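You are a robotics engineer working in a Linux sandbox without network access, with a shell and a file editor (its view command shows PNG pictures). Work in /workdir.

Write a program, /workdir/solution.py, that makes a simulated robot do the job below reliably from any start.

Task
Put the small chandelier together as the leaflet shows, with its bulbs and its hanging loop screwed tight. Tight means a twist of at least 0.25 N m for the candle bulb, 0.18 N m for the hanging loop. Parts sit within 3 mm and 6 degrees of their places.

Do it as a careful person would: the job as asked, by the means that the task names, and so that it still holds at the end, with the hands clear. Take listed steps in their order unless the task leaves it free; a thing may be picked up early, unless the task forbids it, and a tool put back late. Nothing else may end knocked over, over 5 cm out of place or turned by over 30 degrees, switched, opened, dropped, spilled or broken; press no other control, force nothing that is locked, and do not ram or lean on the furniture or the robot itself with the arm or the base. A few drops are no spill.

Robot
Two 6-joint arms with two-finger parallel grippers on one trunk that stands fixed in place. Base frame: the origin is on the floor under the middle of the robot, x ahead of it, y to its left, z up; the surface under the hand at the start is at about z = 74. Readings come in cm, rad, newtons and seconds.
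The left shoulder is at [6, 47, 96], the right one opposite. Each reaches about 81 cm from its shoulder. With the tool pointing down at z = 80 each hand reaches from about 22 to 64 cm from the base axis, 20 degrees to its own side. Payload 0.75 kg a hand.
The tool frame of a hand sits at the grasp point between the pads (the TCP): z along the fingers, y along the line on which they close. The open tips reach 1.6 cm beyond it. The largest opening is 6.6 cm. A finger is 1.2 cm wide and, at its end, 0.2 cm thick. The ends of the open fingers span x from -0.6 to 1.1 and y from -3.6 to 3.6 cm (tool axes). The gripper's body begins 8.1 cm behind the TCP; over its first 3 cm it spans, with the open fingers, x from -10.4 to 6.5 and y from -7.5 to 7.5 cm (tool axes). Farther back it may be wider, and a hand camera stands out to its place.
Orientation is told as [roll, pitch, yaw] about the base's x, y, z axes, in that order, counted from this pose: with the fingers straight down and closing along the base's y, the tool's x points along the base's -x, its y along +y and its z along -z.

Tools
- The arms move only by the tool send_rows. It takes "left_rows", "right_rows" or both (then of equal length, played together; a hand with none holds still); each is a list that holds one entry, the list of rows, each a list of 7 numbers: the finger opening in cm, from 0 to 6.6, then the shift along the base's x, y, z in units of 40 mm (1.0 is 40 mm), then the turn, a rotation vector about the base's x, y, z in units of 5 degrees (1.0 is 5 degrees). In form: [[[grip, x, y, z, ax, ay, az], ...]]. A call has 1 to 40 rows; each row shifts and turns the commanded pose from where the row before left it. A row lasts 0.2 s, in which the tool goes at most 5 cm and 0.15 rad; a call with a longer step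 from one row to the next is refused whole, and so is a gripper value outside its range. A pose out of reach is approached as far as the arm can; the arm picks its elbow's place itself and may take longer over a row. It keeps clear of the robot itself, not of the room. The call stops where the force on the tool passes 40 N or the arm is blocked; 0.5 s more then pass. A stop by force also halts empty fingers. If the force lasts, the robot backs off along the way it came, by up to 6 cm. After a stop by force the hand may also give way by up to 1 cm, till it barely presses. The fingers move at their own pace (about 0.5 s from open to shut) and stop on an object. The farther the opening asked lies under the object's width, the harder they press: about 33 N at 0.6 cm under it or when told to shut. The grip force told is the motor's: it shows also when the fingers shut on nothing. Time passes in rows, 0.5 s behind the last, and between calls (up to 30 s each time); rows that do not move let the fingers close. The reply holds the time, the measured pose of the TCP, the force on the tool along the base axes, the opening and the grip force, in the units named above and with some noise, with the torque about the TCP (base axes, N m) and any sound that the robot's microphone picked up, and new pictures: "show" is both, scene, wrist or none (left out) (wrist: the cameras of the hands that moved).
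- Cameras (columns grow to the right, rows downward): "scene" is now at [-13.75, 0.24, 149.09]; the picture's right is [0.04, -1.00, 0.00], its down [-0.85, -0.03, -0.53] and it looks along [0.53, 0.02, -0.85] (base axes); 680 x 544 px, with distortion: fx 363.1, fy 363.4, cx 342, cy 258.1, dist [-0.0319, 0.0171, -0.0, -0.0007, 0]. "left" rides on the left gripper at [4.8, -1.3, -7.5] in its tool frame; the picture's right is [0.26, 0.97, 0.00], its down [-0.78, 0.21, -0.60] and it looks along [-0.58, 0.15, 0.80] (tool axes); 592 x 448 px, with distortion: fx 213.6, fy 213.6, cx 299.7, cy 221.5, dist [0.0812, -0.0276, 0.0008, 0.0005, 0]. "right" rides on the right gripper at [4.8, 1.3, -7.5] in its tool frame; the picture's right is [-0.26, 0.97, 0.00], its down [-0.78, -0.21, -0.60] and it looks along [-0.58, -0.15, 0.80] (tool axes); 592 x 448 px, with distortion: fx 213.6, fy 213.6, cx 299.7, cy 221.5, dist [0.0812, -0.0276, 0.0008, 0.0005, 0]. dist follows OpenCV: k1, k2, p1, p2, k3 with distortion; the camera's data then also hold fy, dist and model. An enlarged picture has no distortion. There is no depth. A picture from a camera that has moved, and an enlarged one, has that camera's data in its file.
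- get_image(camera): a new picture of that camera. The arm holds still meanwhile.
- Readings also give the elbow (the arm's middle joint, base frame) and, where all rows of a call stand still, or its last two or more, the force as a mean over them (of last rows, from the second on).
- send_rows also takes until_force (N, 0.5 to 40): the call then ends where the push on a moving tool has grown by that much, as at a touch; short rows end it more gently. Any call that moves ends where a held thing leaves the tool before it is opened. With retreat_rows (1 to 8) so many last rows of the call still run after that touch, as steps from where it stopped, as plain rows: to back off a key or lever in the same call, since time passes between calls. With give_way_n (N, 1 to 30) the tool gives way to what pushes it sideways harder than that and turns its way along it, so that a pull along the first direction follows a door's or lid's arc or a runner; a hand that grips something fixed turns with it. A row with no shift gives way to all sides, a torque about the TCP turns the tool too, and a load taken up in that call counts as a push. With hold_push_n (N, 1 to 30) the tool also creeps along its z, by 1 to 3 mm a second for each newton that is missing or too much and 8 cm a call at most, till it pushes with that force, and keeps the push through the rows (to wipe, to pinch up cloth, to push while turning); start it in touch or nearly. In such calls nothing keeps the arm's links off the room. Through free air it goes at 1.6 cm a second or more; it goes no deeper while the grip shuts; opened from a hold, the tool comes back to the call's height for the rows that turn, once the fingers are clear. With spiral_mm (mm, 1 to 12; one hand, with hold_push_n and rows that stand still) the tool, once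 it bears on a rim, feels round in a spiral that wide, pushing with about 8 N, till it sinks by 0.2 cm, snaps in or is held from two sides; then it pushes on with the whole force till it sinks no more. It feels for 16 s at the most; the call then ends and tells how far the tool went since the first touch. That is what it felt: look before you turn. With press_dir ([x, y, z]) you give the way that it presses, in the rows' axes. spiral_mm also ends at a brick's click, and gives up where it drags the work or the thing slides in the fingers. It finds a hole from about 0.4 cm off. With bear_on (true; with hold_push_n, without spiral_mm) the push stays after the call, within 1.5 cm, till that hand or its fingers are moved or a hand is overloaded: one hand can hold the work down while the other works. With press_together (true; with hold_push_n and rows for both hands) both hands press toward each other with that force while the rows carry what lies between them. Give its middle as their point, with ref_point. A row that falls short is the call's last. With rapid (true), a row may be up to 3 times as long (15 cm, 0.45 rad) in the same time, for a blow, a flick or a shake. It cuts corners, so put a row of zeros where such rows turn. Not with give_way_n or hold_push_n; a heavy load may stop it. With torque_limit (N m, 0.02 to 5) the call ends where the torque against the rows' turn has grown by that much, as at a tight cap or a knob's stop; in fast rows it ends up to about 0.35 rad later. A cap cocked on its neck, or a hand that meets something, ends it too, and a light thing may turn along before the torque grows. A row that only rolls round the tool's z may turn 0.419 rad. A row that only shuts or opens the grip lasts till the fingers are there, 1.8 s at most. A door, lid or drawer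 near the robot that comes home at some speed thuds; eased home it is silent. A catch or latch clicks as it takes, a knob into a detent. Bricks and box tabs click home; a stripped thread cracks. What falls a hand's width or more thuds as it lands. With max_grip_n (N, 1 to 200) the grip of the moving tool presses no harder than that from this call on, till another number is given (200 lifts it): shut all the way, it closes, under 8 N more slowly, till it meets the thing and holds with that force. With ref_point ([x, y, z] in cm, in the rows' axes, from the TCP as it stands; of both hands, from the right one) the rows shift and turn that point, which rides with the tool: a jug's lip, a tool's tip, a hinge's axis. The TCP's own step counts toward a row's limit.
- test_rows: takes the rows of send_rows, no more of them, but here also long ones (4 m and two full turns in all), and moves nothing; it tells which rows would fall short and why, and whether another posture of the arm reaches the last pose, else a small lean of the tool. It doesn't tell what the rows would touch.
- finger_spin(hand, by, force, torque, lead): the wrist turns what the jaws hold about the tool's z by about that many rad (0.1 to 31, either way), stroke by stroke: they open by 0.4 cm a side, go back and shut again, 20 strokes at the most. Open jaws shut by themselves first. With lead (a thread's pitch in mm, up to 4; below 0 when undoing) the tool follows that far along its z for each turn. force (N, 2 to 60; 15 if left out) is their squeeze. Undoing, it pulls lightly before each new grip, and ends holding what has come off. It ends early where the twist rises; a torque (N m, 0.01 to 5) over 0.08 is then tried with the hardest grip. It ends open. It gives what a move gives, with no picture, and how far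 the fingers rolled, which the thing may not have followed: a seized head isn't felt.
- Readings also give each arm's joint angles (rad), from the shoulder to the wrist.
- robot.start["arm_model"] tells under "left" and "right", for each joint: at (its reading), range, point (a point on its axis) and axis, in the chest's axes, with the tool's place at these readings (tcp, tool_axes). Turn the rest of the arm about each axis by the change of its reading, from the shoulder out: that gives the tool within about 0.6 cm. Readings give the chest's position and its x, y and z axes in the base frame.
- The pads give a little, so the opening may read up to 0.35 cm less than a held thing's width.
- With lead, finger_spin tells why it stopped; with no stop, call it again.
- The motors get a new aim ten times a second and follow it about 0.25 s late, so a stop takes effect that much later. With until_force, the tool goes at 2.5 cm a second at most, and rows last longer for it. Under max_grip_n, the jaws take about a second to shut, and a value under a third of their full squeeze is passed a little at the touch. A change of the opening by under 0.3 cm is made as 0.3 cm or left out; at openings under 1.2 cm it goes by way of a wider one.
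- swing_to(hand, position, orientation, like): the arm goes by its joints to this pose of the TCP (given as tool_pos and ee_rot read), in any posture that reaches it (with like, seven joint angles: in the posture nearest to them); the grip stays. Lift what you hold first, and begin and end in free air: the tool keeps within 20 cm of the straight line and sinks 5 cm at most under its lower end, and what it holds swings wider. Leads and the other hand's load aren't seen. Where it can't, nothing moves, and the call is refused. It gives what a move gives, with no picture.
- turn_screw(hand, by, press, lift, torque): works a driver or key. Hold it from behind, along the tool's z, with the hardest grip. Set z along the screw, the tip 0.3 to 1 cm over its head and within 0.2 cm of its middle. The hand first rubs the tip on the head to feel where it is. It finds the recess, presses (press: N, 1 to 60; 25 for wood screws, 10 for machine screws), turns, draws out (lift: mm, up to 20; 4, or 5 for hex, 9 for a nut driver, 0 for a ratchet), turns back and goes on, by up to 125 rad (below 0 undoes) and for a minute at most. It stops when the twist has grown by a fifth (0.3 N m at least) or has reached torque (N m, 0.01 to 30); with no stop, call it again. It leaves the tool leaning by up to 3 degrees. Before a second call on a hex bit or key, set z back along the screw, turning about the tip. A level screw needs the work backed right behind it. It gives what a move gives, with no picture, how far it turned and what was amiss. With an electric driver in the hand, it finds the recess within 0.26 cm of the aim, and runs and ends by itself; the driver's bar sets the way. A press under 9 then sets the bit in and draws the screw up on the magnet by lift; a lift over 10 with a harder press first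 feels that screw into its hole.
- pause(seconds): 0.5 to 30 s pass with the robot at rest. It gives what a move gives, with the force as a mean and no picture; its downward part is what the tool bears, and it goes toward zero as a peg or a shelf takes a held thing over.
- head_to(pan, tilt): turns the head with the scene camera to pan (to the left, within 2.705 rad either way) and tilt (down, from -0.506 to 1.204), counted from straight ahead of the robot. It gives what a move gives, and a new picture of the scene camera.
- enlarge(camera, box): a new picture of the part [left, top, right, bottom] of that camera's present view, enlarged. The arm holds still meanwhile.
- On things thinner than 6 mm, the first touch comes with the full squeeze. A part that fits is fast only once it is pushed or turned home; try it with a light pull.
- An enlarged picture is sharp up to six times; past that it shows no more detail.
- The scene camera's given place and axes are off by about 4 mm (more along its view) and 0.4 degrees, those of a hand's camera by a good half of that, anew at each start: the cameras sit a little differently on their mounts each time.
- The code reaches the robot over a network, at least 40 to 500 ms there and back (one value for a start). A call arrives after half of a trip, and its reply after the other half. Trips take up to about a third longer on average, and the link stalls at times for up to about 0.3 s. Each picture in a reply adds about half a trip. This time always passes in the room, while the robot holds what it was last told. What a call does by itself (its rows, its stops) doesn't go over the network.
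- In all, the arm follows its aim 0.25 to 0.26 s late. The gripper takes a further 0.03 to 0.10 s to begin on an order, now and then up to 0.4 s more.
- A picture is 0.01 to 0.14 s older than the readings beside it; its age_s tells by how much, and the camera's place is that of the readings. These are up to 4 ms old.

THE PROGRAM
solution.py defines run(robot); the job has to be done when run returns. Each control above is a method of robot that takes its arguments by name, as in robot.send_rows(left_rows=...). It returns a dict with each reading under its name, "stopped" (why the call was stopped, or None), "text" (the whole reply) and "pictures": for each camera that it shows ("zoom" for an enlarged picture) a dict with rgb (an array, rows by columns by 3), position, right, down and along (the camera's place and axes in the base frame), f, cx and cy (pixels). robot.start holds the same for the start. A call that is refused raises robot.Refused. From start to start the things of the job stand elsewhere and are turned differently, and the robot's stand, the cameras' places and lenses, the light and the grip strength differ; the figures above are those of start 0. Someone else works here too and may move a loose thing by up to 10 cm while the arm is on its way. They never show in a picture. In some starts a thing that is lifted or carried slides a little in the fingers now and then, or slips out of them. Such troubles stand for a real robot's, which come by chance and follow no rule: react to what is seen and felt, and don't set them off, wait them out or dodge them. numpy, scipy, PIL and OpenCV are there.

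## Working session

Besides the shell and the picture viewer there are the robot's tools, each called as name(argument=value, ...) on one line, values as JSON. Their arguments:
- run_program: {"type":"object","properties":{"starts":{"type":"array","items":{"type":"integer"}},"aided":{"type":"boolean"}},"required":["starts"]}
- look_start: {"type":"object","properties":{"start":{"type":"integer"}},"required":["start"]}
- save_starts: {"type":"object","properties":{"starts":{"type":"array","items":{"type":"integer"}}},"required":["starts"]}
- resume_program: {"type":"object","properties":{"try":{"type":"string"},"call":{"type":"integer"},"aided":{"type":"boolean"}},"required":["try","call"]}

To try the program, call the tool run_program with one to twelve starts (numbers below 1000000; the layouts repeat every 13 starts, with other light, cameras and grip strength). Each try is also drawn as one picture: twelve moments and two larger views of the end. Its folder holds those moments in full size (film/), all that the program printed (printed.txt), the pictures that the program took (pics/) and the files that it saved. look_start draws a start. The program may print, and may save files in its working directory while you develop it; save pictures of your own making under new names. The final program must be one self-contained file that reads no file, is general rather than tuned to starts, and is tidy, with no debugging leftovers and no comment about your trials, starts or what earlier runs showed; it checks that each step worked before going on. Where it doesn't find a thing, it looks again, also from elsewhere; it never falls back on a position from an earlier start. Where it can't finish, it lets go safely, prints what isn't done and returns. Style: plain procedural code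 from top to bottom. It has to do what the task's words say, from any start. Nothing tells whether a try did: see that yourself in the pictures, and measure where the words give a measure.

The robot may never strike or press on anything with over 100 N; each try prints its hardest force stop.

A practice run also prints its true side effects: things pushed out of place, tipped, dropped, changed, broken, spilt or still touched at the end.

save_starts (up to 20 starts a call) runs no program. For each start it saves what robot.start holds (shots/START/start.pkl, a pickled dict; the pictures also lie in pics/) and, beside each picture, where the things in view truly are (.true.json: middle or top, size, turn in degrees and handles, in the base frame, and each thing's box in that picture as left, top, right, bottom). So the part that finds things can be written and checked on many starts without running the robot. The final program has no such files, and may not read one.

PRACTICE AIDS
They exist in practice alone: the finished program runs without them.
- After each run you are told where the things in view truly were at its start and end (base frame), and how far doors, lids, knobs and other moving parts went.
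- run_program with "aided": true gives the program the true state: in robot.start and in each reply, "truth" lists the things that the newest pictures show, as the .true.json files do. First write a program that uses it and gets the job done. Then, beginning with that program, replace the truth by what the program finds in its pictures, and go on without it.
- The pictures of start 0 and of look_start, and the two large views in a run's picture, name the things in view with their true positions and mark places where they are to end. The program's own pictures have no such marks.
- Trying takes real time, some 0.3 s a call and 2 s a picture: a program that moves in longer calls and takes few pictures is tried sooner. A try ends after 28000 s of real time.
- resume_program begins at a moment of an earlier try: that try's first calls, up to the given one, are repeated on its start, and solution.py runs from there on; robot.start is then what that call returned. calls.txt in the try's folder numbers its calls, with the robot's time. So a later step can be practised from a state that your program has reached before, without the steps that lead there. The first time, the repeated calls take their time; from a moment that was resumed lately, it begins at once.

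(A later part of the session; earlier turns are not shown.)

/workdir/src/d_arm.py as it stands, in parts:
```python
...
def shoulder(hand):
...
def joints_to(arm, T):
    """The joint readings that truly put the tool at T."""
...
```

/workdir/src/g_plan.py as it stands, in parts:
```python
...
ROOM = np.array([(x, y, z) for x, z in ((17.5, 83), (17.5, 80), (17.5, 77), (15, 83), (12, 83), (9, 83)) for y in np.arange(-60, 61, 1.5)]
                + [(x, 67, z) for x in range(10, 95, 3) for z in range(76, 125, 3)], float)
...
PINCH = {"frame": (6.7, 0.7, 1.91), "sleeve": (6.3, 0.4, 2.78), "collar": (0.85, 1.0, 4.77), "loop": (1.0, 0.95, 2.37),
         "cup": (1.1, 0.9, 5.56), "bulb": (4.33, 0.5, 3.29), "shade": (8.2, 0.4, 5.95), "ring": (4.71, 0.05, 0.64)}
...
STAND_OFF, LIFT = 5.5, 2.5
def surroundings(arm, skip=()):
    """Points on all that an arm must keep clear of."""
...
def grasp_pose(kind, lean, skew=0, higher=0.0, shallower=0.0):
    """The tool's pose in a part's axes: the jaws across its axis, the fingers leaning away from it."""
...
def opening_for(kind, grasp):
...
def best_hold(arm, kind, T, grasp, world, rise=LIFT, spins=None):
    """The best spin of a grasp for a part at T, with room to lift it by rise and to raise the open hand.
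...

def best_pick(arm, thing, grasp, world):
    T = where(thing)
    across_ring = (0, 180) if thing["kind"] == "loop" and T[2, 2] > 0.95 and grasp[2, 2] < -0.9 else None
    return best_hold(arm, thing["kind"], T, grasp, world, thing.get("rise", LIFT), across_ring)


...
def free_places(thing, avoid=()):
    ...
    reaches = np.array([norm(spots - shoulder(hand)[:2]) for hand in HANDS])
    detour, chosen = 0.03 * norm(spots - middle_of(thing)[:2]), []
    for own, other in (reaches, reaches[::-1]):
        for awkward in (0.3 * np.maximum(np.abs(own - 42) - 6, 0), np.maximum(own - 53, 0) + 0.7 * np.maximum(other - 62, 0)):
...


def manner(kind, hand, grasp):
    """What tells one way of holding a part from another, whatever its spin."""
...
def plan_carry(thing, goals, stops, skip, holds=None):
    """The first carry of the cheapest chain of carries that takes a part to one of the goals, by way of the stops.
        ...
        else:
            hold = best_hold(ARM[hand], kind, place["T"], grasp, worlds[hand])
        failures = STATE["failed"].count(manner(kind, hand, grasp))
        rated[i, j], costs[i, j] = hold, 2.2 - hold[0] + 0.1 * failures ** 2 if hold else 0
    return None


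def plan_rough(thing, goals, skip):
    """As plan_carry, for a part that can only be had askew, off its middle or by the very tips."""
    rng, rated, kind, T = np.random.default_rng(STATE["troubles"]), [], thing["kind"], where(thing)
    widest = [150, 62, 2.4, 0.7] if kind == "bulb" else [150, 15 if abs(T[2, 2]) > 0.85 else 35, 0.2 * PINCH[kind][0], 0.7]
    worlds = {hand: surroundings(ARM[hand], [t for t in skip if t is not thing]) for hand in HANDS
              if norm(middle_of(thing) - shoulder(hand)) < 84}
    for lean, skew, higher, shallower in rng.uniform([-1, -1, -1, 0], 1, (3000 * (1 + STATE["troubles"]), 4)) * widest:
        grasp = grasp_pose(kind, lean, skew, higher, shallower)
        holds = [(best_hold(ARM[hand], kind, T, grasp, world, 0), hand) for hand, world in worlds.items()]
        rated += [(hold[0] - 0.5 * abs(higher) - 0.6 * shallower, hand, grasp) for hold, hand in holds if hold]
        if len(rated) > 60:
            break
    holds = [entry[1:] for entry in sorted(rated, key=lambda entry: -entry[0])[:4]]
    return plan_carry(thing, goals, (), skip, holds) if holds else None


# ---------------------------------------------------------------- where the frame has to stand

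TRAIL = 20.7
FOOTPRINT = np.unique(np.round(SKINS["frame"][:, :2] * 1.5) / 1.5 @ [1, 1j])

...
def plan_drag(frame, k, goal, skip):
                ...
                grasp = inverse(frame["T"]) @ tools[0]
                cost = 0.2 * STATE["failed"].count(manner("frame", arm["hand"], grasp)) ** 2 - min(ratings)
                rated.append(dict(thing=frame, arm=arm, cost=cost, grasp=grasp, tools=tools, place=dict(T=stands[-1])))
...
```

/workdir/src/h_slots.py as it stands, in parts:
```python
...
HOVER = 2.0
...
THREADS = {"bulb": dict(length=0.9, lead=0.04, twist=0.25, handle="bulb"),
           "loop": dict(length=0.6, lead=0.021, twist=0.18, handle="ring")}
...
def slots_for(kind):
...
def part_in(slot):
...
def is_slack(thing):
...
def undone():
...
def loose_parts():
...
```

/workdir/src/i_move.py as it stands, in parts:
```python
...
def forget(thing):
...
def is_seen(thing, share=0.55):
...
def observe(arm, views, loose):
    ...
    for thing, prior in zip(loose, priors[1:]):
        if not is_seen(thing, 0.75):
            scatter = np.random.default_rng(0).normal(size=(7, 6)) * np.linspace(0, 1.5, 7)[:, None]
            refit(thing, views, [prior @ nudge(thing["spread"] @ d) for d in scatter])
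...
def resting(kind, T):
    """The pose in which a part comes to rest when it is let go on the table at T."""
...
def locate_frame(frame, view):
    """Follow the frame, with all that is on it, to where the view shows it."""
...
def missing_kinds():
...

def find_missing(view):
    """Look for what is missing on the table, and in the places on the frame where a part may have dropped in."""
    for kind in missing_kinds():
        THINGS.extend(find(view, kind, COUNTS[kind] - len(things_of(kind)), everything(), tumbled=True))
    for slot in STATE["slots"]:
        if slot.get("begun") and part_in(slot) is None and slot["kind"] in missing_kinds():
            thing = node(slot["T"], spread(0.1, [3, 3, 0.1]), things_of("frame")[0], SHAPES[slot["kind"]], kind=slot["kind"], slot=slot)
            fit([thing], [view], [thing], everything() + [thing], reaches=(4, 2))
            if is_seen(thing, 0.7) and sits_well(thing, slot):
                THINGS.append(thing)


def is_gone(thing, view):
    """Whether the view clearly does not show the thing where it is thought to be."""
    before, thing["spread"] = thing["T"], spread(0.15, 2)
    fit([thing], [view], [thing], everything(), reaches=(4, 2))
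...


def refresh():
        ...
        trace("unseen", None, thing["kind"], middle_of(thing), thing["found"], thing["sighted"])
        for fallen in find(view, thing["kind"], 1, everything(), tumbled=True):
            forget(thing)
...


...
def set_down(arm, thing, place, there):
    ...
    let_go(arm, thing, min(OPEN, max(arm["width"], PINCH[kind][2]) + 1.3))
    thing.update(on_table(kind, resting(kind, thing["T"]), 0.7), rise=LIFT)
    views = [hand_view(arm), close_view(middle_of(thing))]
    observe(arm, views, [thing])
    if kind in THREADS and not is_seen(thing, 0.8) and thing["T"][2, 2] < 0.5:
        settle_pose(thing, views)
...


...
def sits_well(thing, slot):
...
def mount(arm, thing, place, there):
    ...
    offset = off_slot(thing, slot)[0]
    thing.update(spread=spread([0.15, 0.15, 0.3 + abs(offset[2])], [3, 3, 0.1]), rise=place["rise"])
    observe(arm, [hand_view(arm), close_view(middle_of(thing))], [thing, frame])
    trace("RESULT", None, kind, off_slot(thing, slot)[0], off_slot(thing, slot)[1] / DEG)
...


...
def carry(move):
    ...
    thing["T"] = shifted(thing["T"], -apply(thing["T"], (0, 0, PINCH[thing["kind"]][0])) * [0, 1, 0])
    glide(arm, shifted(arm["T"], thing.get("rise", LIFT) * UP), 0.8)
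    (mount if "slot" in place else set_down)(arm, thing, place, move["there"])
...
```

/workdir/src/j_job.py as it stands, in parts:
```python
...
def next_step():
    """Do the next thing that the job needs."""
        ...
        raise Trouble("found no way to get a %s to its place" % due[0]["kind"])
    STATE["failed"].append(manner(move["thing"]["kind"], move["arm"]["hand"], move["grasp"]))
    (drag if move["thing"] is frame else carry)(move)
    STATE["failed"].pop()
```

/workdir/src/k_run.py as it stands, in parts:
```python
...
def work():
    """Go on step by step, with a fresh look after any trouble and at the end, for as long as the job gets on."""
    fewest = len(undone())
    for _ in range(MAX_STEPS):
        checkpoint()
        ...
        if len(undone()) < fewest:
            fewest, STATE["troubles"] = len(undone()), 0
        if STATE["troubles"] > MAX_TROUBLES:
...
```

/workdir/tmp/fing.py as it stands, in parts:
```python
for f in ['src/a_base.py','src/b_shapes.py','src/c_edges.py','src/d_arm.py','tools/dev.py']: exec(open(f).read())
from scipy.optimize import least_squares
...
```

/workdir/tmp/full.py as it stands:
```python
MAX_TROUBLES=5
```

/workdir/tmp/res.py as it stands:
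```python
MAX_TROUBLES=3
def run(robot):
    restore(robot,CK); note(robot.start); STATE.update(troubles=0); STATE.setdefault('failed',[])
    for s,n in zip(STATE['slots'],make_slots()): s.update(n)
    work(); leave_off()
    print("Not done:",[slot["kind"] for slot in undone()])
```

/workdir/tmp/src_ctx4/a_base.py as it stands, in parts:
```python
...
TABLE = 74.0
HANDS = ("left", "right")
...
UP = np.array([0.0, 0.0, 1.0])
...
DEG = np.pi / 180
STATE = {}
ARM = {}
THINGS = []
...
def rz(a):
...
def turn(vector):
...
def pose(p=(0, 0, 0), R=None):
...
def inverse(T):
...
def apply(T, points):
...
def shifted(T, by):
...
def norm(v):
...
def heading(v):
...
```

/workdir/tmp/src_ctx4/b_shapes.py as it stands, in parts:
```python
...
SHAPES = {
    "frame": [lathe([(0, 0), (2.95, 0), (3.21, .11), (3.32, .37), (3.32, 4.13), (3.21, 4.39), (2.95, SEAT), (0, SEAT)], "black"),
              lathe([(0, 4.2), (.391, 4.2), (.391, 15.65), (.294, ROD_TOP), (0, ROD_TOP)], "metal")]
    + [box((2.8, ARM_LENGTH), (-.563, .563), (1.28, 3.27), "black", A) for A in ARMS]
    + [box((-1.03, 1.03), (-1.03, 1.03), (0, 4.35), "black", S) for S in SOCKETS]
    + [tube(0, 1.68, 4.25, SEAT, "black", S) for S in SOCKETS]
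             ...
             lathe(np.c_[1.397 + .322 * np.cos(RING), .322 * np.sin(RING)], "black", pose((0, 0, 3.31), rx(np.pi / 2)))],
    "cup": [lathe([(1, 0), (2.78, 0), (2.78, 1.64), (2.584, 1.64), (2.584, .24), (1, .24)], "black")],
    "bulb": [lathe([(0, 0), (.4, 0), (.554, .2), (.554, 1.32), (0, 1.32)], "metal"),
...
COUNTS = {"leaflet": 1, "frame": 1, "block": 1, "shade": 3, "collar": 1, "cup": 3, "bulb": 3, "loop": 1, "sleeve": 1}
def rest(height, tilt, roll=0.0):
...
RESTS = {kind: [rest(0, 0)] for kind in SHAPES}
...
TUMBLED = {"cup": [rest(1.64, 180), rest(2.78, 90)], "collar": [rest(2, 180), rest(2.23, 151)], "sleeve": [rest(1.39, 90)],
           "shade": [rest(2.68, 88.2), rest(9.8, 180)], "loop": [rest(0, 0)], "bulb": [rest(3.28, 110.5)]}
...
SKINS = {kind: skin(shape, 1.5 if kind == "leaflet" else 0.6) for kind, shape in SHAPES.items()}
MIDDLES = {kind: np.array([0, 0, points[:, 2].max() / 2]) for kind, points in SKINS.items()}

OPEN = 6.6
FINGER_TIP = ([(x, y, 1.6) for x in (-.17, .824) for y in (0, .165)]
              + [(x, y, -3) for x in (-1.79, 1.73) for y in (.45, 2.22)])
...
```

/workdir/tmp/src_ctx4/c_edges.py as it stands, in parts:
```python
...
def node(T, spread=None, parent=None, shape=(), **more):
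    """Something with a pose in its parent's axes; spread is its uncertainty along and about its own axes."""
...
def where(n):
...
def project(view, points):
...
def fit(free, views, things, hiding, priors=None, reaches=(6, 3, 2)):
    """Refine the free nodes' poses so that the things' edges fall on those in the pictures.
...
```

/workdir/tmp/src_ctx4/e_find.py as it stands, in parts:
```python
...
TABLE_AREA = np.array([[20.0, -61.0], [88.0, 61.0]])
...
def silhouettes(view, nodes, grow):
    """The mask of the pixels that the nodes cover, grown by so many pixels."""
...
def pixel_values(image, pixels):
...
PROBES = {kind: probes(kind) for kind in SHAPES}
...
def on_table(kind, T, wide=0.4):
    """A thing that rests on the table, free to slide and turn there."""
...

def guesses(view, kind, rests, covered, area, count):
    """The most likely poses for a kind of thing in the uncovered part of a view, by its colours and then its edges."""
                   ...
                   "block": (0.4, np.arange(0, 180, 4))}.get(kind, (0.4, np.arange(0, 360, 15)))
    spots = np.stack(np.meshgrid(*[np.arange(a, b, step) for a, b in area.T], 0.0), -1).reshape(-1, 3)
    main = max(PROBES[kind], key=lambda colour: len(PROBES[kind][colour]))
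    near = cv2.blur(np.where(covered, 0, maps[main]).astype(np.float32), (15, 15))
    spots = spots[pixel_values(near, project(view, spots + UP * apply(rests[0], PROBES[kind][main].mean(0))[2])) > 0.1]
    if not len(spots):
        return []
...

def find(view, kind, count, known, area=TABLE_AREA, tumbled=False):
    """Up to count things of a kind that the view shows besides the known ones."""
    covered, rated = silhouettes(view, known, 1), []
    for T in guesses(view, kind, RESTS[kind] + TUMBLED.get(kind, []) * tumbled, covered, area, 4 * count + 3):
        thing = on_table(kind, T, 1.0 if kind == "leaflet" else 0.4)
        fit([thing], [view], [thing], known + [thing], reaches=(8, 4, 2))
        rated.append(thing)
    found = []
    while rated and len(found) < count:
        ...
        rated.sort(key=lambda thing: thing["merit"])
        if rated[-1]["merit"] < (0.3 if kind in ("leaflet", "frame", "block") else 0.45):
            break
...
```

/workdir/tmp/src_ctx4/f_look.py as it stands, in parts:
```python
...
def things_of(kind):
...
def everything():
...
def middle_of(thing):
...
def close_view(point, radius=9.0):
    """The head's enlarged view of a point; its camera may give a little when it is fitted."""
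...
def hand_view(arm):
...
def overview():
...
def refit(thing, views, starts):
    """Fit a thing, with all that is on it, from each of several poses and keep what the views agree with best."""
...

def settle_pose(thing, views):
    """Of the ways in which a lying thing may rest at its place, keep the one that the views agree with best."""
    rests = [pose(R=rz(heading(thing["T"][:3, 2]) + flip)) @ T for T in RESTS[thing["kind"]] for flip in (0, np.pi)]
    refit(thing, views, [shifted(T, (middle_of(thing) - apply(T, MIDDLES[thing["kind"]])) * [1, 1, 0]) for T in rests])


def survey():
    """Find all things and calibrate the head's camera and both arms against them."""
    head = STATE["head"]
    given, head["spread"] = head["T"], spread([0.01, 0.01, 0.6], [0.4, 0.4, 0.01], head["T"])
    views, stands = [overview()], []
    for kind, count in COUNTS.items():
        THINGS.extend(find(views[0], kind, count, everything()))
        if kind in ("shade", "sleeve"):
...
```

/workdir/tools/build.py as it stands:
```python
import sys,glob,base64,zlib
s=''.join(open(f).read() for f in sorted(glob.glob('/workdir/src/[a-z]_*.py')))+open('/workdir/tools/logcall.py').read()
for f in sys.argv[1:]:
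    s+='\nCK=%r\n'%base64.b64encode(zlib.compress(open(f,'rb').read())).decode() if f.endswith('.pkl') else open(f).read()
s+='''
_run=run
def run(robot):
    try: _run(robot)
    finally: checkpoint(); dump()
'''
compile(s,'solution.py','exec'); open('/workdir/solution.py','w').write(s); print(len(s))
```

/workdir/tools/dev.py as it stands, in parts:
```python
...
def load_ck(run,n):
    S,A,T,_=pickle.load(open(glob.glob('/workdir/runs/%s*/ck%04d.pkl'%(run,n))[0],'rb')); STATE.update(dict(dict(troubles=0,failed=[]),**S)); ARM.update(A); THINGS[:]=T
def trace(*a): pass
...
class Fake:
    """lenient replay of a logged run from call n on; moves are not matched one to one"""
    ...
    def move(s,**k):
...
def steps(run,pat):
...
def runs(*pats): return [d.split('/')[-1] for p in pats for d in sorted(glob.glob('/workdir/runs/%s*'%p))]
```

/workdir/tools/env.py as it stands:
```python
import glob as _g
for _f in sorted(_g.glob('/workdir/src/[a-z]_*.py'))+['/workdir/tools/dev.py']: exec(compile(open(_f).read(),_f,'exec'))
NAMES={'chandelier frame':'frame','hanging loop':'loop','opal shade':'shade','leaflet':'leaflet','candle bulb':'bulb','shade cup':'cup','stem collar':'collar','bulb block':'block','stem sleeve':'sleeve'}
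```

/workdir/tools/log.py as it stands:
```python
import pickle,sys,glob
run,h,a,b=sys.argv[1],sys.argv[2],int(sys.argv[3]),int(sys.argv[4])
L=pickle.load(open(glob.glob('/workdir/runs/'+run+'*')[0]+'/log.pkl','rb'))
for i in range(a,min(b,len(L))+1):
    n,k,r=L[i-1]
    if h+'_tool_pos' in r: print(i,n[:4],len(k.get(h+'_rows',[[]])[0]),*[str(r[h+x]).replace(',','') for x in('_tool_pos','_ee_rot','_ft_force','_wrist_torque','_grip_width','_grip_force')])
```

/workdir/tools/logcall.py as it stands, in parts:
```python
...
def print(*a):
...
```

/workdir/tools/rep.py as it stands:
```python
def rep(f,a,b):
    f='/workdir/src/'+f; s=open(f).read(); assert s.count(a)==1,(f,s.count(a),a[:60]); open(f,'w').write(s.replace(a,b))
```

```bash
cd /workdir && python - <<'E'
exec(open('/workdir/tools/rep.py').read())
rep('b_shapes.py','[(1, 0), (2.78, 0), (2.78, 1.64), (2.584, 1.64), (2.584, .24), (1, .24)]','[(1, 0), (2.3, 0), (2.79, .31), (2.79, 1.64), (2.59, 1.64), (2.59, .26), (1, .26)]')
E
cat > tmp/t2.py <<'E'
exec(open('tools/env.py').read())
kind=sys.argv[1]; R=[]
def trace(t,v,*a):
    if t=='obs' and len(a)>5 and a[2]==kind[:2]: cur.append('%5.2f %3.1f %s'%(a[3][2],norm(a[3][3:5])/DEG,a[-1][0]))
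    if t=='RESULT': cur.append('=> %s %.1f'%(a[1],a[2]))
for run in runs(*sys.argv[2:]):
    for n,_ in steps(run,'CARRY '+kind+r'.*-> \[.* (7[89]|8)[0-9.]* *\] lean'):
        if not glob.glob('runs/%s/ck%04d.pkl'%(run,n)): continue
        Fake(run,n); cur=[]
        for t in THINGS: t['shape']=SHAPES[t['kind']]
        try: next_step()
        except Trouble as e: cur.append(str(e))
        print(run[-3:],n,' | '.join(cur),flush=True)
E
(OMP_NUM_THREADS=1 python tmp/t2.py cup 028_start13[2567] > tmp/o1 2>&1 & OMP_NUM_THREADS=1 python tmp/t2.py cup 028_start13[89] 028_start14[12] > tmp/o2 2>&1; wait; cat tmp/o1 tmp/o2)
```

```text
132 277  0.07 1.5 120/125 | -0.03 1.1 88/105 | -0.16 4.2 93/97 | => [0.04 0.08 0.01] 0.7
132 313  0.16 1.2 132/134 | -0.01 0.2 126/129 | -0.08 0.6 92/97 | => [ 0.03 -0.09  0.06] 0.7
132 345 -0.50 1.1 138/170 |  0.68 1.9 152/161 |  0.17 1.2 102/110 | => [0.01 0.07 0.09] 0.8
135 291 the cup or a thing near it is not where it was
135 333  0.09 5.7 71/74 | -0.02 2.5 66/66 | -0.18 3.5 8/72 | -2.28 2.4 76/87 | REPLAY no zoom here
136 285  0.09 1.3 134/136 |  0.00 0.1 133/135 | -0.10 3.5 117/119 | => [-0.01 -0.02  0.14] 1.5
136 338 the cup or a thing near it is not where it was
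136 384 -0.49 2.4 132/159 |  0.29 3.1 127/164 | -2.78 2.6 114/118 | => [-0.04  0.07  0.07] 0.4
137 247  0.14 0.5 146/156 | -0.01 0.3 146/152 | -2.95 4.1 100/101 | => [ 0.15  0.01 -0.01] 0.3
137 285 the left hand is held up
137 537  0.19 1.0 174/183 |  0.01 0.3 149/155 | -0.15 3.8 114/118 | => [-0.07 -0.02  0.05] 0.3
138 268  0.04 1.1 124/130 |  0.00 0.8 101/109 | -0.00 0.1 100/110 | -3.34 4.2 101/108 | => [ 0.1  -0.03  0.03] 0.5
138 361  0.18 0.5 103/108 | the left hand is held up
138 391 the left hand is held up
139 373  0.11 0.6 145/162 | the right hand is held up
139 420  0.06 0.8 101/108 | -0.02 1.0 93/107 | -0.14 1.1 78/95 | => [ 0.16  0.04 -0.08] 1.4
139 521 the left hand is held up
141 308  0.01 1.1 119/126 | -0.02 0.4 100/108 | -0.18 3.0 81/89 | => [ 0.1   0.11 -0.06] 0.5
141 343  0.08 1.0 159/165 | -0.02 0.4 140/146 |  0.05 1.3 138/143 | -0.10 5.0 137/144 | => [-0.01 -0.03  0.04] 0.2
141 429  0.07 0.9 89/101 | -0.03 0.8 89/100 |  0.01 1.3 75/94 | => [-0.01 -0.03  0.06] 0.8
142 286  0.06 0.6 153/155 | the left hand is held up
142 321  0.05 0.5 179/186 | -0.00 0.1 171/176 | -0.10 3.0 128/138 | => [-0.03  0.01  0.05] 0.2
142 359  0.06 3.2 122/130 |  0.01 0.4 115/118 | -0.16 3.5 116/116 | => [ 0.   -0.01  0.06] 0.3
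```

```bash
cd /workdir && python tools/log.py 028_start138 left 52 59 | cut -c1-150; cat > tmp/t1.py <<'E'
exec(open('tools/env.py').read())
load_ck('028_start138',50)
def carry(m):
    global M; M=m
next_step(); b=M['thing']; arm=M['arm']; tool=M['tools'][0]
print('bulb axis',b['T'][:3,2],'mid in tool',apply(inverse(tool)@b['T'],(0,0,4.33)),'axis in tool',(inverse(tool)@b['T'])[:3,2]); print(tool, joints_to(arm,tool),opening_for('bulb',M['grasp']))
E
OMP_NUM_THREADS=1 python tmp/t1.py; python - <<'E'
from PIL import Image
d='/workdir/runs/028_start138/'
M=Image.new('RGB',(1258,414)); M.paste(Image.open(d+'v0054.jpg'),(0,0)); M.paste(Image.open(d+'v0065.jpg').crop((400,0,1100,414)),(558,0)); M.save('/workdir/tmp/a.png')
E
```

```text
52 swin 0 [25.85 48.97 103.9] [0.0 0.009 0.007] [4.7 -0.5 3.1] [0.06 -0.07 -0.03] 6.61 0.0
53 send 21 [70.0 17.15 81.7] [0.035 -0.71 -0.756] [-14.4 5.5 3.1] [0.1 0.16 -0.08] 6.61 0.1
55 send 4 [69.73 17.1 78.59] [0.033 -0.712 -0.752] [2.0 -0.9 2.9] [0.13 0.21 -0.09] 6.61 0.1
56 send 5 [69.71 17.05 76.29] [0.026 -0.714 -0.754] [-15.1 6.0 5.1] [0.06 0.06 -0.05] 6.61 0.0
57 send 1 [69.84 17.09 76.37] [0.025 -0.717 -0.747] [-15.7 5.4 4.1] [-0.11 -0.17 0.1] 0.0 26.0
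58 send 1 [69.89 17.13 76.37] [0.029 -0.717 -0.75] [-13.2 4.3 4.1] [0.01 -0.23 0.1] 6.47 0.1
59 send 4 [69.92 17.06 79.21] [0.031 -0.719 -0.755] [19.6 -7.8 -5.7] [-0.09 -0.14 0.06] 6.47 0.0
bulb axis [-0.24  0.93  0.28] mid in tool [-0.5  -0.94  1.6 ] axis in tool [ 0.39  0.56 -0.73]
[[-0.58  0.63  0.51 70.03]
 [ 0.47  0.77 -0.43 17.49]
 [-0.67 -0.01 -0.75 76.51]
 [ 0.    0.    0.    1.  ]] [-0.38  1.18  0.75 -0.41  0.56  0.64] 6.4524005850229775
```

View /workdir/tmp/a.png

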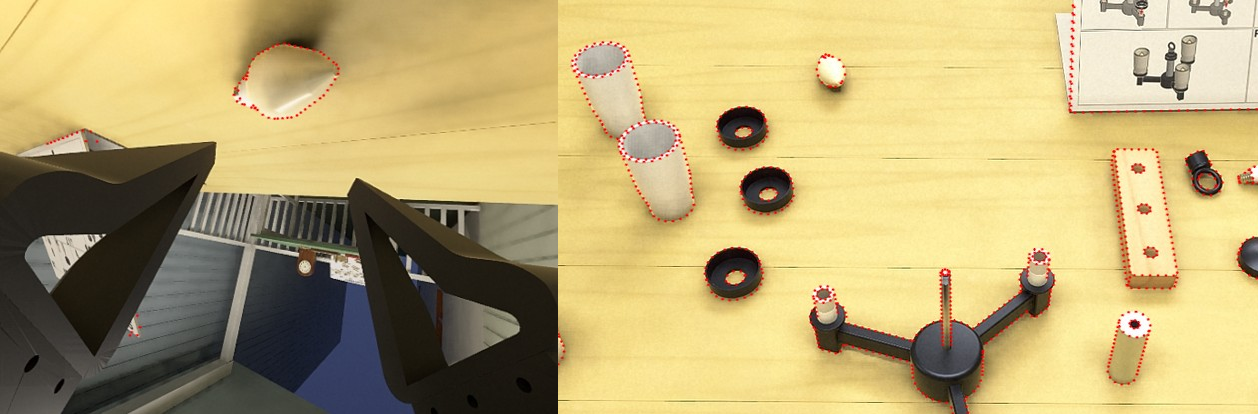

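```bash
cd /workdir && python - <<'E'
exec(open('/workdir/tools/rep.py').read())
# rough grasps
s=open('/workdir/src/g_plan.py').read()
a=s.index('def plan_rough'); b=s.index('# ---------------------------------------------------------------- where the frame')
s=s[:a]+'''def plan_rough(thing, goals, skip):
    """As plan_carry, for a part that can only be had askew or off its middle; riskier grasps come in after troubles."""
    rng, rated, kind, T = np.random.default_rng(STATE["troubles"]), [], thing["kind"], where(thing)
    widest = [150, 62, 3.0, 0.6] if kind == "bulb" else [150, 15 if abs(T[2, 2]) > 0.85 else 35, 0.2 * PINCH[kind][0], 0.6]
    worlds = {hand: surroundings(ARM[hand], [t for t in skip if t is not thing]) for hand in HANDS
              if norm(middle_of(thing) - shoulder(hand)) < 84}
    for lean, skew, higher, shallower in rng.uniform([-1, -1, -1, 0], 1, (6000, 4)) ** [1, 1, 3, 2] * widest:
        grasp = grasp_pose(kind, lean, skew, min(higher, 2.3), shallower)
        beyond = max(0, apply(inverse(grasp), PINCH[kind][0] * UP)[2] - PINCH[kind][1])
        risk = 0.5 * abs(higher) + beyond * (1 + 5 * abs(grasp[2, 1]))
        holds = [(best_hold(ARM[hand], kind, T, grasp, world, 0), hand) for hand, world in worlds.items()
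                 if risk < 1.2 + 0.7 * STATE["troubles"]]
        rated += [(hold[0] - risk, hand, grasp) for hold, hand in holds if hold]
        if len(rated) > 60:
            break
    holds = [entry[1:] for entry in sorted(rated, key=lambda entry: -entry[0])[:4]]
    return plan_carry(thing, goals, (), skip, holds) if holds else None


'''+s[b:]
open('/workdir/src/g_plan.py','w').write(s)
rep('g_plan.py','''def best_pick(arm, thing, grasp, world):
    T = where(thing)
    across_ring = (0, 180) if thing["kind"] == "loop" and T[2, 2] > 0.95 and grasp[2, 2] < -0.9 else None
    return best_hold(arm, thing["kind"], T, grasp, world, thing.get("rise", LIFT), across_ring)
''','''def rise_for(thing):
    """How far a part must be lifted to come clear of the table and of any peg that it is on."""
    others = np.vstack([apply(where(t), SKINS[t["kind"]]) for t in THINGS if t is not thing] + [ROOM])
    top = others[norm((others - middle_of(thing))[:, :2]) < 1.1, 2].max(initial=TABLE)
    return max(LIFT, top + HOVER - apply(where(thing), SKINS[thing["kind"]])[:, 2].min())


def over_ring(kind, T, grasp):
    """Whether the jaws have to come down on either side of the loop's ring."""
    return kind == "loop" and T[2, 2] > 0.95 and grasp[2, 2] < -0.9


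def best_pick(arm, thing, grasp, world):
    kind, T = thing["kind"], where(thing)
    return best_hold(arm, kind, T, grasp, world, rise_for(thing), (0, 180) if over_ring(kind, T, grasp) else None)


def best_repick(arm, kind, T, grasp, world):
    """As best_pick, for a part that is yet to be set down at T and may be spun anyhow there."""
    if not over_ring(kind, T, grasp):
        return best_hold(arm, kind, T, grasp, world)
    holds = [best_hold(arm, kind, T, grasp, world, LIFT, (spin, spin + 180)) for spin in range(0, 180, 30)]
    return (np.mean([hold[0] if hold else -4 for hold in holds]), grasp) if any(holds) else None
''')
rep('g_plan.py','hold = best_hold(ARM[hand], kind, place["T"], grasp, worlds[hand])','hold = best_repick(ARM[hand], kind, place["T"], grasp, worlds[hand])')
rep('g_plan.py','''        failures = STATE["failed"].count(manner(kind, hand, grasp))
        rated[i, j], costs[i, j] = hold, 2.2 - hold[0] + 0.1 * failures ** 2 if hold else 0''','''        repeats = STATE["tried"].count(manner(kind, hand, grasp))
        rated[i, j], costs[i, j] = hold, 2.2 - hold[0] + 0.05 * min(repeats, 6) ** 2 if hold else 0''')
rep('g_plan.py','0.2 * STATE["failed"].count','0.05 * STATE["tried"].count')
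rep('g_plan.py','''    detour, chosen = 0.03 * norm(spots - middle_of(thing)[:2]), []
''','''    whim = np.random.default_rng(len(STATE["tried"])).random(len(spots)) * 0.3 * len(STATE["tried"])
    detour, chosen = 0.03 * norm(spots - middle_of(thing)[:2]) + whim, []
''')
rep('j_job.py','''    STATE["failed"].append(manner(move["thing"]["kind"], move["arm"]["hand"], move["grasp"]))
    (drag if move["thing"] is frame else carry)(move)
    STATE["failed"].pop()
''','''    STATE["tried"].append(manner(move["thing"]["kind"], move["arm"]["hand"], move["grasp"]))
    (drag if move["thing"] is frame else carry)(move)
''')
rep('d_arm.py','failed=[]','tried=[]')
rep('k_run.py','fewest, STATE["troubles"] = len(undone()), 0','fewest = len(undone())\n            STATE.update(troubles=0, tried=[])')
rep('i_move.py','''    thing.update(on_table(kind, resting(kind, thing["T"]), 0.7), rise=LIFT)''','''    thing.update(on_table(kind, resting(kind, thing["T"]), 0.7))''')
rep('i_move.py','thing.get("rise", LIFT) * UP','rise_for(thing) * UP')
rep('i_move.py','''    thing.update(spread=spread([0.15, 0.15, 0.3 + abs(offset[2])], [3, 3, 0.1]), rise=place["rise"])
''','''    lean = 3 if is_slack(thing) or offset[2] > 0.5 else 0.5
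    thing.update(T=frame["T"] @ slot["T"] @ pose(offset * [0.5, 0.5, offset[2] > 0.5]),
                 spread=spread([0.1, 0.1, 0.15 + abs(offset[2])], [lean, lean, 0.1]))
''')
rep('i_move.py','''        if not is_seen(thing, 0.75):
            scatter''','''        if not is_seen(thing, 0.75 if thing["kind"] == "frame" else 0.88):
            scatter''')
# perched parts
rep('b_shapes.py','''
OPEN = 6.6''','''PERCHES = {kind: [rest(height, tilt, roll) @ pose(-MIDDLES[kind]) for height in (3, 7, 13) for tilt in range(10, 180, 20)
                  for roll in ((0, 90) if kind == "loop" else (0,))] for kind in TUMBLED}

OPEN = 6.6''')
rep('e_find.py','''def find(view, kind, count, known, area=TABLE_AREA, tumbled=False):
    """Up to count things of a kind that the view shows besides the known ones."""
    covered, rated = silhouettes(view, known, 1), []
    for T in guesses(view, kind, RESTS[kind] + TUMBLED.get(kind, []) * tumbled, covered, area, 4 * count + 3):
        thing = on_table(kind, T, 1.0 if kind == "leaflet" else 0.4)
        fit([thing], [view], [thing], known + [thing], reaches=(8, 4, 2))
        rated.append(thing)
''','''def find(view, kind, count, known, rests=None, least=0.45):
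    """Up to count things of a kind that the view shows besides the known ones, each with at least so much merit."""
    covered, rated, perched = silhouettes(view, known, 1), [], rests is PERCHES.get(kind, ())
    props = cKDTree(np.vstack([apply(where(t), SKINS[t["kind"]]) for t in known if "kind" in t] + [0 * UP]))
    for T in guesses(view, kind, rests or RESTS[kind], covered, 4 * count + (20 if perched else 3)) if count > 0 else []:
        thing = aloft(kind, T) if perched else on_table(kind, T, 1.0 if kind == "leaflet" else 0.4)
        fit([thing], [view], [thing], known + [thing], reaches=(8, 4, 2))
        if not perched or props.query(apply(thing["T"], SKINS[kind]))[0].min() < 1.0:
            rated.append(thing)
''')
rep('e_find.py','(0.3 if kind in ("leaflet", "frame", "block") else 0.45)','(least if kind in TUMBLED else 0.3)')
rep('e_find.py','def guesses(view, kind, rests, covered, area, count):','''def aloft(kind, T):
    """A thing that hangs or leans on others, in any pose."""
    return node(T, spread([0.7, 0.7, 1.2], 10, T), None, SHAPES[kind], kind=kind)


def guesses(view, kind, rests, covered, count):''')
rep('e_find.py','for a, b in area.T]','for a, b in TABLE_AREA.T]')
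rep('e_find.py','''    spots = spots[pixel_values(near, project(view, spots + UP * apply(rests[0], PROBES[kind][main].mean(0))[2])) > 0.1]
''','''    heights = {round(apply(T, PROBES[kind][main].mean(0))[2]) for T in rests}
    spots = spots[np.max([pixel_values(near, project(view, spots + UP * height)) for height in heights], 0) > 0.1]
''')
s=open('/workdir/src/i_move.py').read()
a=s.index('def find_missing'); b=s.index('def is_gone')
s=s[:a]+'''def find_missing(view):
    """Look for what is missing: in the places that a part may have dropped into, on the table and on other things."""
    for slot in STATE["slots"]:
        if slot.get("begun") and part_in(slot) is None and slot["kind"] in missing_kinds():
            thing = node(slot["T"], spread(0.1, [2, 2, 0.1]), things_of("frame")[0], SHAPES[slot["kind"]], kind=slot["kind"], slot=slot)
            fit([thing], [view], [thing], everything() + [thing], reaches=(4, 2))
            if is_seen(thing, 0.7) and sits_well(thing, slot):
                THINGS.append(thing)
    for kind in missing_kinds():
        lying = RESTS[kind] + TUMBLED.get(kind, [])
        for rests, least in ((lying, 0.62), (PERCHES.get(kind), 0.6), (lying, 0.45)):
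            THINGS.extend(find(view, kind, COUNTS[kind] - len(things_of(kind)), everything(), rests, least))


'''+s[b:]
open('/workdir/src/i_move.py','w').write(s)
rep('i_move.py','find(view, thing["kind"], 1, everything(), tumbled=True)','find(view, thing["kind"], 1, everything(), RESTS[thing["kind"]] + TUMBLED[thing["kind"]], 0.55)')
E
sed -i "s/failed/tried/g" tools/dev.py tmp/plansim.py tmp/res.py
cat > tmp/t1.py <<'E'
exec(open('tools/env.py').read())
f=Fake('028_start135',414)
for h in HANDS: pass
view=overview()
c=[t for t in loose_parts() if t['kind']=='cup' and middle_of(t)[2]>77][0]; forget(c)
locate_frame(things_of('frame')[0],view)
t=time.time(); find_missing(view); c=THINGS[-1]; print(time.time()-t,c['kind'],middle_of(c),c['T'][:3,2],c.get('merit'),rise_for(c))
print((things_of('frame')[0]['T']@slots_for('cup')[0]['T'])[:3,3],[ (things_of('frame')[0]['T']@s['T'])[:3,3] for s in slots_for('cup')])
def carry(m): print(m['thing'] is c,manner('cup',m['arm']['hand'],m['grasp']),m['place']['T'][:3,3],m['cost'])
next_step()
for run in runs('028'):
    load_ck(run,26); print(run[-3:],' '.join('%s%.2f'%(t['kind'][:2],t['merit']) for t in THINGS))
E
OMP_NUM_THREADS=1 python tmp/t1.py
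```

```text
6.867981433868408 cup [32.84  4.8  81.34] [ 0.59 -0.39  0.71] 0.8606255 4.983972407814392
[49.4  15.07 78.56] [array([49.4 , 15.07, 78.56]), array([31.92, 25.59, 78.56]), array([31.54,  5.19, 78.56])]
True ('cup', 'left', -32) [31.54  5.19 78.56] 2.541487773472457
132 le0.79 fr0.84 bl0.72 sh0.92 sh0.92 sh0.89 co0.80 cu0.62 cu0.62 cu0.61 bu0.80 bu0.76 bu0.72 lo0.73 sl0.79
135 le0.70 fr0.72 bl0.63 sh0.92 sh0.89 sh0.88 co0.80 cu0.67 cu0.64 cu0.63 bu0.85 bu0.81 bu0.63 lo0.82 sl0.85
136 le0.71 fr0.80 bl0.81 sh0.93 sh0.89 sh0.85 co0.79 cu0.73 cu0.67 cu0.64 bu0.80 bu0.77 bu0.75 lo0.80 sl0.87
137 le0.89 fr0.85 bl0.78 sh0.90 sh0.87 sh0.86 co0.78 cu0.69 cu0.67 cu0.63 bu0.83 bu0.80 bu0.78 lo0.85 sl0.91
138 le0.77 fr0.86 bl0.78 sh0.92 sh0.89 sh0.88 co0.77 cu0.70 cu0.69 cu0.68 bu0.87 bu0.71 bu0.67 lo0.81 sl0.86
139 le0.64 fr0.80 bl0.65 sh0.94 sh0.91 sh0.90 co0.79 cu0.70 cu0.70 cu0.68 bu0.79 bu0.72 bu0.72 lo0.71 sl0.77
140 le0.77 fr0.77 bl0.78 sh0.92 sh0.91 sh0.89 co0.79 cu0.74 cu0.69 cu0.68 bu0.75 bu0.69 bu0.68 lo0.78 sl0.83
141 le0.83 fr0.70 bl0.72 sh0.94 sh0.93 sh0.93 co0.82 cu0.80 cu0.79 cu0.77 bu0.82 bu0.82 bu0.80 lo0.78 sl0.88
142 le0.83 fr0.89 bl0.77 sh0.94 sh0.93 sh0.86 co0.80 cu0.70 cu0.67 cu0.66 bu0.88 bu0.78 bu0.72 lo0.81 sl0.89
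```

```bash
cd /workdir && python - <<'E'
exec(open('/workdir/tools/rep.py').read())
s=open('/workdir/src/f_look.py').read()
a=s.index('def settle_pose'); b=s.index('def survey')
s=s[:a]+'''def settle_pose(thing, views):
    """Of the ways in which a loose part may lie or lean at its place, keep the one that the views agree with best."""
    kind, middle = thing["kind"], middle_of(thing)
    if not thing.get("level"):
        tips = np.random.default_rng(0).normal(size=(24, 3)) * 0.45
        thing["spread"] = spread(0.8, 12)
        refit(thing, views, [pose(middle, turn(tip) @ thing["T"][:3, :3]) @ pose(-MIDDLES[kind]) for tip in tips])
    elif kind in THREADS and thing["T"][2, 2] < 0.5:
        rests = [pose(R=rz(heading(thing["T"][:3, 2]) + flip)) @ T for T in RESTS[kind] for flip in (0, np.pi)]
        refit(thing, views, [shifted(T, (middle - apply(T, MIDDLES[kind])) * [1, 1, 0]) for T in rests])


'''+s[b:]
open('/workdir/src/f_look.py','w').write(s)
rep('i_move.py','''    if not is_seen(thing, 0.75):
        views = [hand_view(arm), close_view(planned[:3, 3])]
        if thing["kind"] in THREADS and thing["parent"] is None and where(thing)[2, 2] < 0.5:
''','''    if not is_seen(thing, 0.75) or not thing.get("level"):
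        views = [hand_view(arm), close_view(planned[:3, 3])]
        if thing["parent"] is None:
''')
rep('i_move.py','''    if kind in THREADS and not is_seen(thing, 0.8) and thing["T"][2, 2] < 0.5:''','''    if not is_seen(thing, 0.8):''')
E
sed -i "s/    for s,n in zip(STATE/    for t in THINGS: t['shape']=SHAPES[t['kind']]\n    for s,n in zip(STATE/" tmp/res.py; echo "MAX_STEPS=4" > tmp/few.py; python tools/build.py runs/028_start135/ck0414.pkl tmp/res.py tmp/few.py; (OMP_NUM_THREADS=1 nohup python tmp/plansim.py 8 2 9 10 0 1 3 4 5 6 7 11 12 > tmp/o1 2>&1 &)
```

```text
134871
```

resume_program(try="028_start135", call=414)

```text
start 135: the program ran to its end; ended at 947 s after 169 calls; force stops 0; side effects: none; picture: runs/029_start135/film.png
truly, at the start (base frame, cm): chandelier frame middle [36.4, 13.6, 81.9], turned 151.0 degrees; shade cup middle [46.4, 35.6, 74.8], turned -33.0 degrees; opal shade middle [46.0, 50.9, 78.9], turned -145.0 degrees; shade cup middle [71.7, 28.9, 74.8], turned 99.0 degrees; opal shade middle [59.8, 47.2, 78.9], turned -97.0 degrees; shade cup middle [66.2, 19.2, 74.8], turned -44.0 degrees; opal shade middle [57.3, 37.8, 78.9], turned -8.0 degrees; stem sleeve middle [32.8, -17.1, 78.0], turned -25.0 degrees; stem collar middle [57.7, -16.4, 75.0], turned -97.0 degrees; candle bulb middle [39.9, -23.2, 75.6], turned -35.0 degrees; candle bulb middle [63.2, -29.3, 75.7], turned 150.0 degrees; candle bulb middle [59.0, 3.9, 75.6], turned 24.0 degrees; hanging loop middle [35.9, -8.8, 74.9], turned -43.0 degrees; bulb block middle [53.5, -9.5, 75.1], turned 0.0 degrees
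truly, at the end (base frame, cm): chandelier frame middle [36.3, 13.6, 81.9], turned 149.0 degrees; shade cup middle [49.7, 16.0, 79.4], turned 109.0 degrees; opal shade middle [46.0, 50.9, 78.9], turned -145.0 degrees; shade cup middle [31.8, 6.0, 79.4], turned -179.0 degrees; opal shade middle [59.8, 47.2, 78.9], turned -97.0 degrees; shade cup middle [32.1, 26.4, 79.4], turned -165.0 degrees; opal shade middle [57.3, 37.8, 78.9], turned -8.0 degrees; stem sleeve middle [37.8, 16.1, 82.6], turned -117.0 degrees; stem collar middle [37.8, 16.2, 87.6], turned -86.0 degrees; candle bulb middle [39.9, -23.2, 75.6], turned -35.0 degrees; candle bulb middle [63.2, -29.3, 75.7], turned 150.0 degrees; candle bulb middle [32.0, 26.5, 84.6], turned 77.0 degrees; hanging loop middle [37.8, 16.2, 91.2], turned -83.0 degrees
583 Not done: ['bulb', 'bulb', 'shade', 'shade', 'shade']
```

```bash
cd /workdir && cat tmp/o1; cut -c1-170 runs/029*/trace.txt | head -32
```

```text
8 32s 16 DRAGR30(35,2,10) buL29>54,44[SKEW0.6] slR20 coR20 loR90>31,-13 loL64>28,22 loL0 cuL20[e0.52] cuL0 cuL-20 buL55 buR41 buR75 shL-32 shL0 shL20
2 50s 16 DRAGR30(35,2,3) buR83>42,-52[SKEW0.9] slR20 coR20 loR64>28,-8 loL0 cuL-20 cuL20 cuL41 buR75>30,-12 buL64 buR-32 buR-41 shL32 shL0 shL41
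9 25s 16 cuR0>30,-18 DRAGL45(35,2,7) buR55>43,-44[SKEW0.6] slR-55 coR20 loR-64>28,-8 loL0 cuR20 cuL0 cuL41[c0.3,1.6] buR-32 buR41 buR-48 shL-32 shL0 shL41
10 25s 17 loR64>26,6 cuR0>38,-52 DRAGR0(40,-10,-11) DRAGL30(36,-7,20) slR0 coR0 loR0 cuL0 cuR20 cuL20 buR41 buR-32 buR-41 shL0>28,-2 shR0 shL41 shL55
0 40s 18 buR-75>28,-14 cuL0>38,20 DRAGL0(36,5,-18) slR-20 coR20 loR64>26,-4 loL0 cuL-20 cuL20 cuL0 buR75>28,-13 buL55 buR41 buR106>54,-38[c0.2,3.0] buR-32 shL-32 shL0 shL55
1 36s 17 DRAGL0(43,22,-35) slL0 coR0>26,-4 coL0 loR-64>32,2 loL0 cuL0 cuL20 cuL32 buR-75>39,-2 buL41 buR-64>23,-8 buL-32 buR55 shL0 shL20 shL41
3 27s 18 buL75>39,43 buR-75>22,-6 buL106>38,28 DRAGL30(36,5,-18) slR20 coR20 loR64>32,-14[c0.2,1.6] loL32>58,46 loL0 cuL-20 cuL0 cuL-32[c0.9,0.1] buL-32 buL41 buR64 shL-32 shL0 shL20
4 26s 17 shL0>26,16 DRAGL0(44,20,-38) buL-99>39,49[SKEW-0.5] slL0 coR20>26,4 coL0 loR64>32,6 loL0 cuL0 cuL20 cuL0 buL-55 buL64 buR-41 shL20 shL0 shL41
5 20s 15 buL-32>23,-12 slL41 coR41 loR64>42,4 loL0 cuL0 cuL-32 cuL41 buL41 buR64[c2.9,0.3][w0.22] buR106>50,-34 buR-32 shL20 shL0 shL0
6 24s 16 shR0>42,-50 DRAGL30(35,2,3) slR20 coR20 loR64>28,-6 loL0 cuL-20[e0.58] cuL0 cuL41 buL75 buR-32 buR106>40,-30 buR41 shR20 shL0 shL41
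7 24s 17 DRAGL0(33,10,-44) buL-120>51,52[c0.1,1.5] slL-20 coL0 loR-106>28,-16 loL64>38,24 loL0 cuL20 cuL-41 shL0>40,52 cuL-20 buL41 buR64 buR-41 shL20 shL0 shL41
11 25s 16 DRAGL30(38,7,-22) slR32 coR32 loR-106>28,-18 loL64>36,20 loL0 cuL-20 cuL0 cuL20 buR75>34,-16 buL41 buR-48 buR-64 shL32 shL20 shL41
12 15s 15 DRAGL45(45,28,-43) slL-48 coR20>26,-4 coL0 loR64>26,-6[w0.29] loL0 cuL0 cuL20 cuL-20 buL55 buL64 buR64 shL0 shL20 shL41
#419 lost cup [31.97  4.87 81.87] 11 45
#419 refreshed []
#419 CARRY cup left [32.85  4.8  81.33] -> [31.53  5.2  78.56] lean -32.00 0.00
#421 obs  [0.03 -0.03 0.00|-0.1 -0.1 -0.0] cu [-0.80 -0.42 0.16|0.0 1.8 -0.1] ['62/62']
#423 obs  [0.03 -0.00 -0.00|-0.0 -0.1 0.0] cu [0.07 0.03 -0.06|0.3 -0.7 -0.6] ['137/159']
#433 obs  [0.12 0.07 -0.12|0.0 -0.3 0.2] cu [0.15 0.01 -0.00|0.4 -0.9 0.0] fr [-0.01 -0.00 -0.00|0.0 0.0 0.0] ['88/90', '186/209']
#436 obs  [0.15 -0.01 -0.15|0.1 -0.2 0.2] cu [-0.02 -0.00 0.02|0.1 0.2 -0.0] fr [-0.02 -0.03 0.00|0.1 -0.0 0.2] ['90/90', '170/194']
#448   in 12 [-0.05 -0.04 -0.39] 0.00
#453 down 4 [0.05 0.07 0.12] 0.01 0.50
#459 obs  [0.04 0.03 -0.09|0.2 -0.2 0.1] cu [-0.09 0.06 0.04|-0.0 -0.0 -0.0] fr [0.04 0.04 0.00|-0.1 -0.0 -0.1] ['62/66', '176/195']
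#459 RESULT cup [-0.01  0.1   0.02] 0.10
#459 CARRY cup left [66.02 18.2  74.81] -> [31.91 25.59 78.57] lean -32.00 0.00
#461 obs  [-0.04 -0.03 -0.10|-0.1 -0.1 0.0] cu [0.07 0.06 -0.00|-0.0 0.0 -0.0] ['65/83']
#470 obs  [0.24 -0.04 -0.20|0.2 0.0 0.4] cu [0.13 -0.04 0.10|-0.5 0.0 2.5] fr [0.07 0.06 0.01|-0.1 0.1 -0.2] ['176/191', '421/451']
#473 obs  [0.06 -0.02 -0.16|0.2 -0.0 0.2] cu [0.00 -0.00 0.00|-0.1 0.1 -3.2] fr [-0.06 -0.06 0.01|-0.2 0.1 0.0] ['174/187', '376/416']
#482   in 9 [-0.04  0.1  -0.39] -0.05
#489 down 6 [-0.06 -0.02  0.08] 0.01 0.39
#495 obs  [0.07 -0.00 -0.15|0.2 0.1 0.3] cu [-0.02 -0.02 0.07|0.1 -0.1 0.0] fr [0.01 -0.02 0.00|-0.1 0.0 0.0] ['131/137', '379/410']
#495 RESULT cup [-0.01 -0.01  0.07] 0.13
#495 CARRY bulb left [26.28 -9.64 75.65] -> [31.99 25.62 81.51] lean 64.00 0.00
#497 obs  [0.02 0.21 0.20|-0.4 0.3 0.3] bu [-0.00 -0.03 0.03|0.6 0.0 0.0] ['72/73']
#506 obs  [-0.07 0.03 -0.13|-0.3 0.4 -0.1] bu [0.09 0.07 0.03|1.0 0.9 0.1] fr [-0.06 -0.00 0.01|-0.2 0.2 0.0] ['158/180', '355/369']
#509 obs  [-0.13 0.07 -0.04|-0.5 0.3 -0.2] bu [-0.01 -0.02 0.01|-0.2 -0.1 0.0] fr [-0.01 0.02 0.01|-0.2 0.2 -0.0] ['160/179', '355/373']
#517   in 8 [ 0.08  0.07 -0.29] -0.03
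#524 down 7 [-0.    0.   -0.26] 0.01 0.44
#530 obs  [0.01 0.05 -0.18|-0.2 -0.1 0.1] bu [0.00 -0.04 -0.17|0.2 0.1 -0.0] fr [-0.00 -0.02 0.00|-0.0 0.0 0.0] ['128/142', '310/333']
#530 RESULT bulb [ 0.03 -0.04 -0.17] 0.21
#532 obs  [-0.00 0.03 -0.13|0.1 0.2 0.0] fr [0.01 0.00 -0.00|-0.0 0.0 0.2] bu [-0.04 -0.02 0.16|-0.9 -1.0 0.0] ['18/18', '50/50']
#534 obs  [-0.09 0.05 -0.04|0.1 0.4 0.2] fr [-0.06 -0.02 0.01|-0.0 0.0 -0.2] bu [0.04 -0.01 -0.15|-0.2 0.5 0.0] ['276/287', '107/120']
#543 obs  [0.01 -0.10 -0.07|-0.1 -0.2 0.4] fr [0.08 0.06 0.01|-0.1 0.2 -0.1] bu [0.00 -0.02 0.05|-0.1 0.3 -0.0] ['352/372', '113/130']
#543 STROKE bulb 5.63 0.33 False 0.04
#552 obs  [-0.03 -0.00 -0.08|-0.1 -0.1 0.3] fr [-0.09 -0.06 0.01|-0.2 0.2 0.0] bu [-0.00 -0.01 0.01|0.1 0.3 -0.0] ['350/369', '114/133']
```

```bash
cd /workdir
python tools/build.py tmp/full.py
```

```text
102977
```

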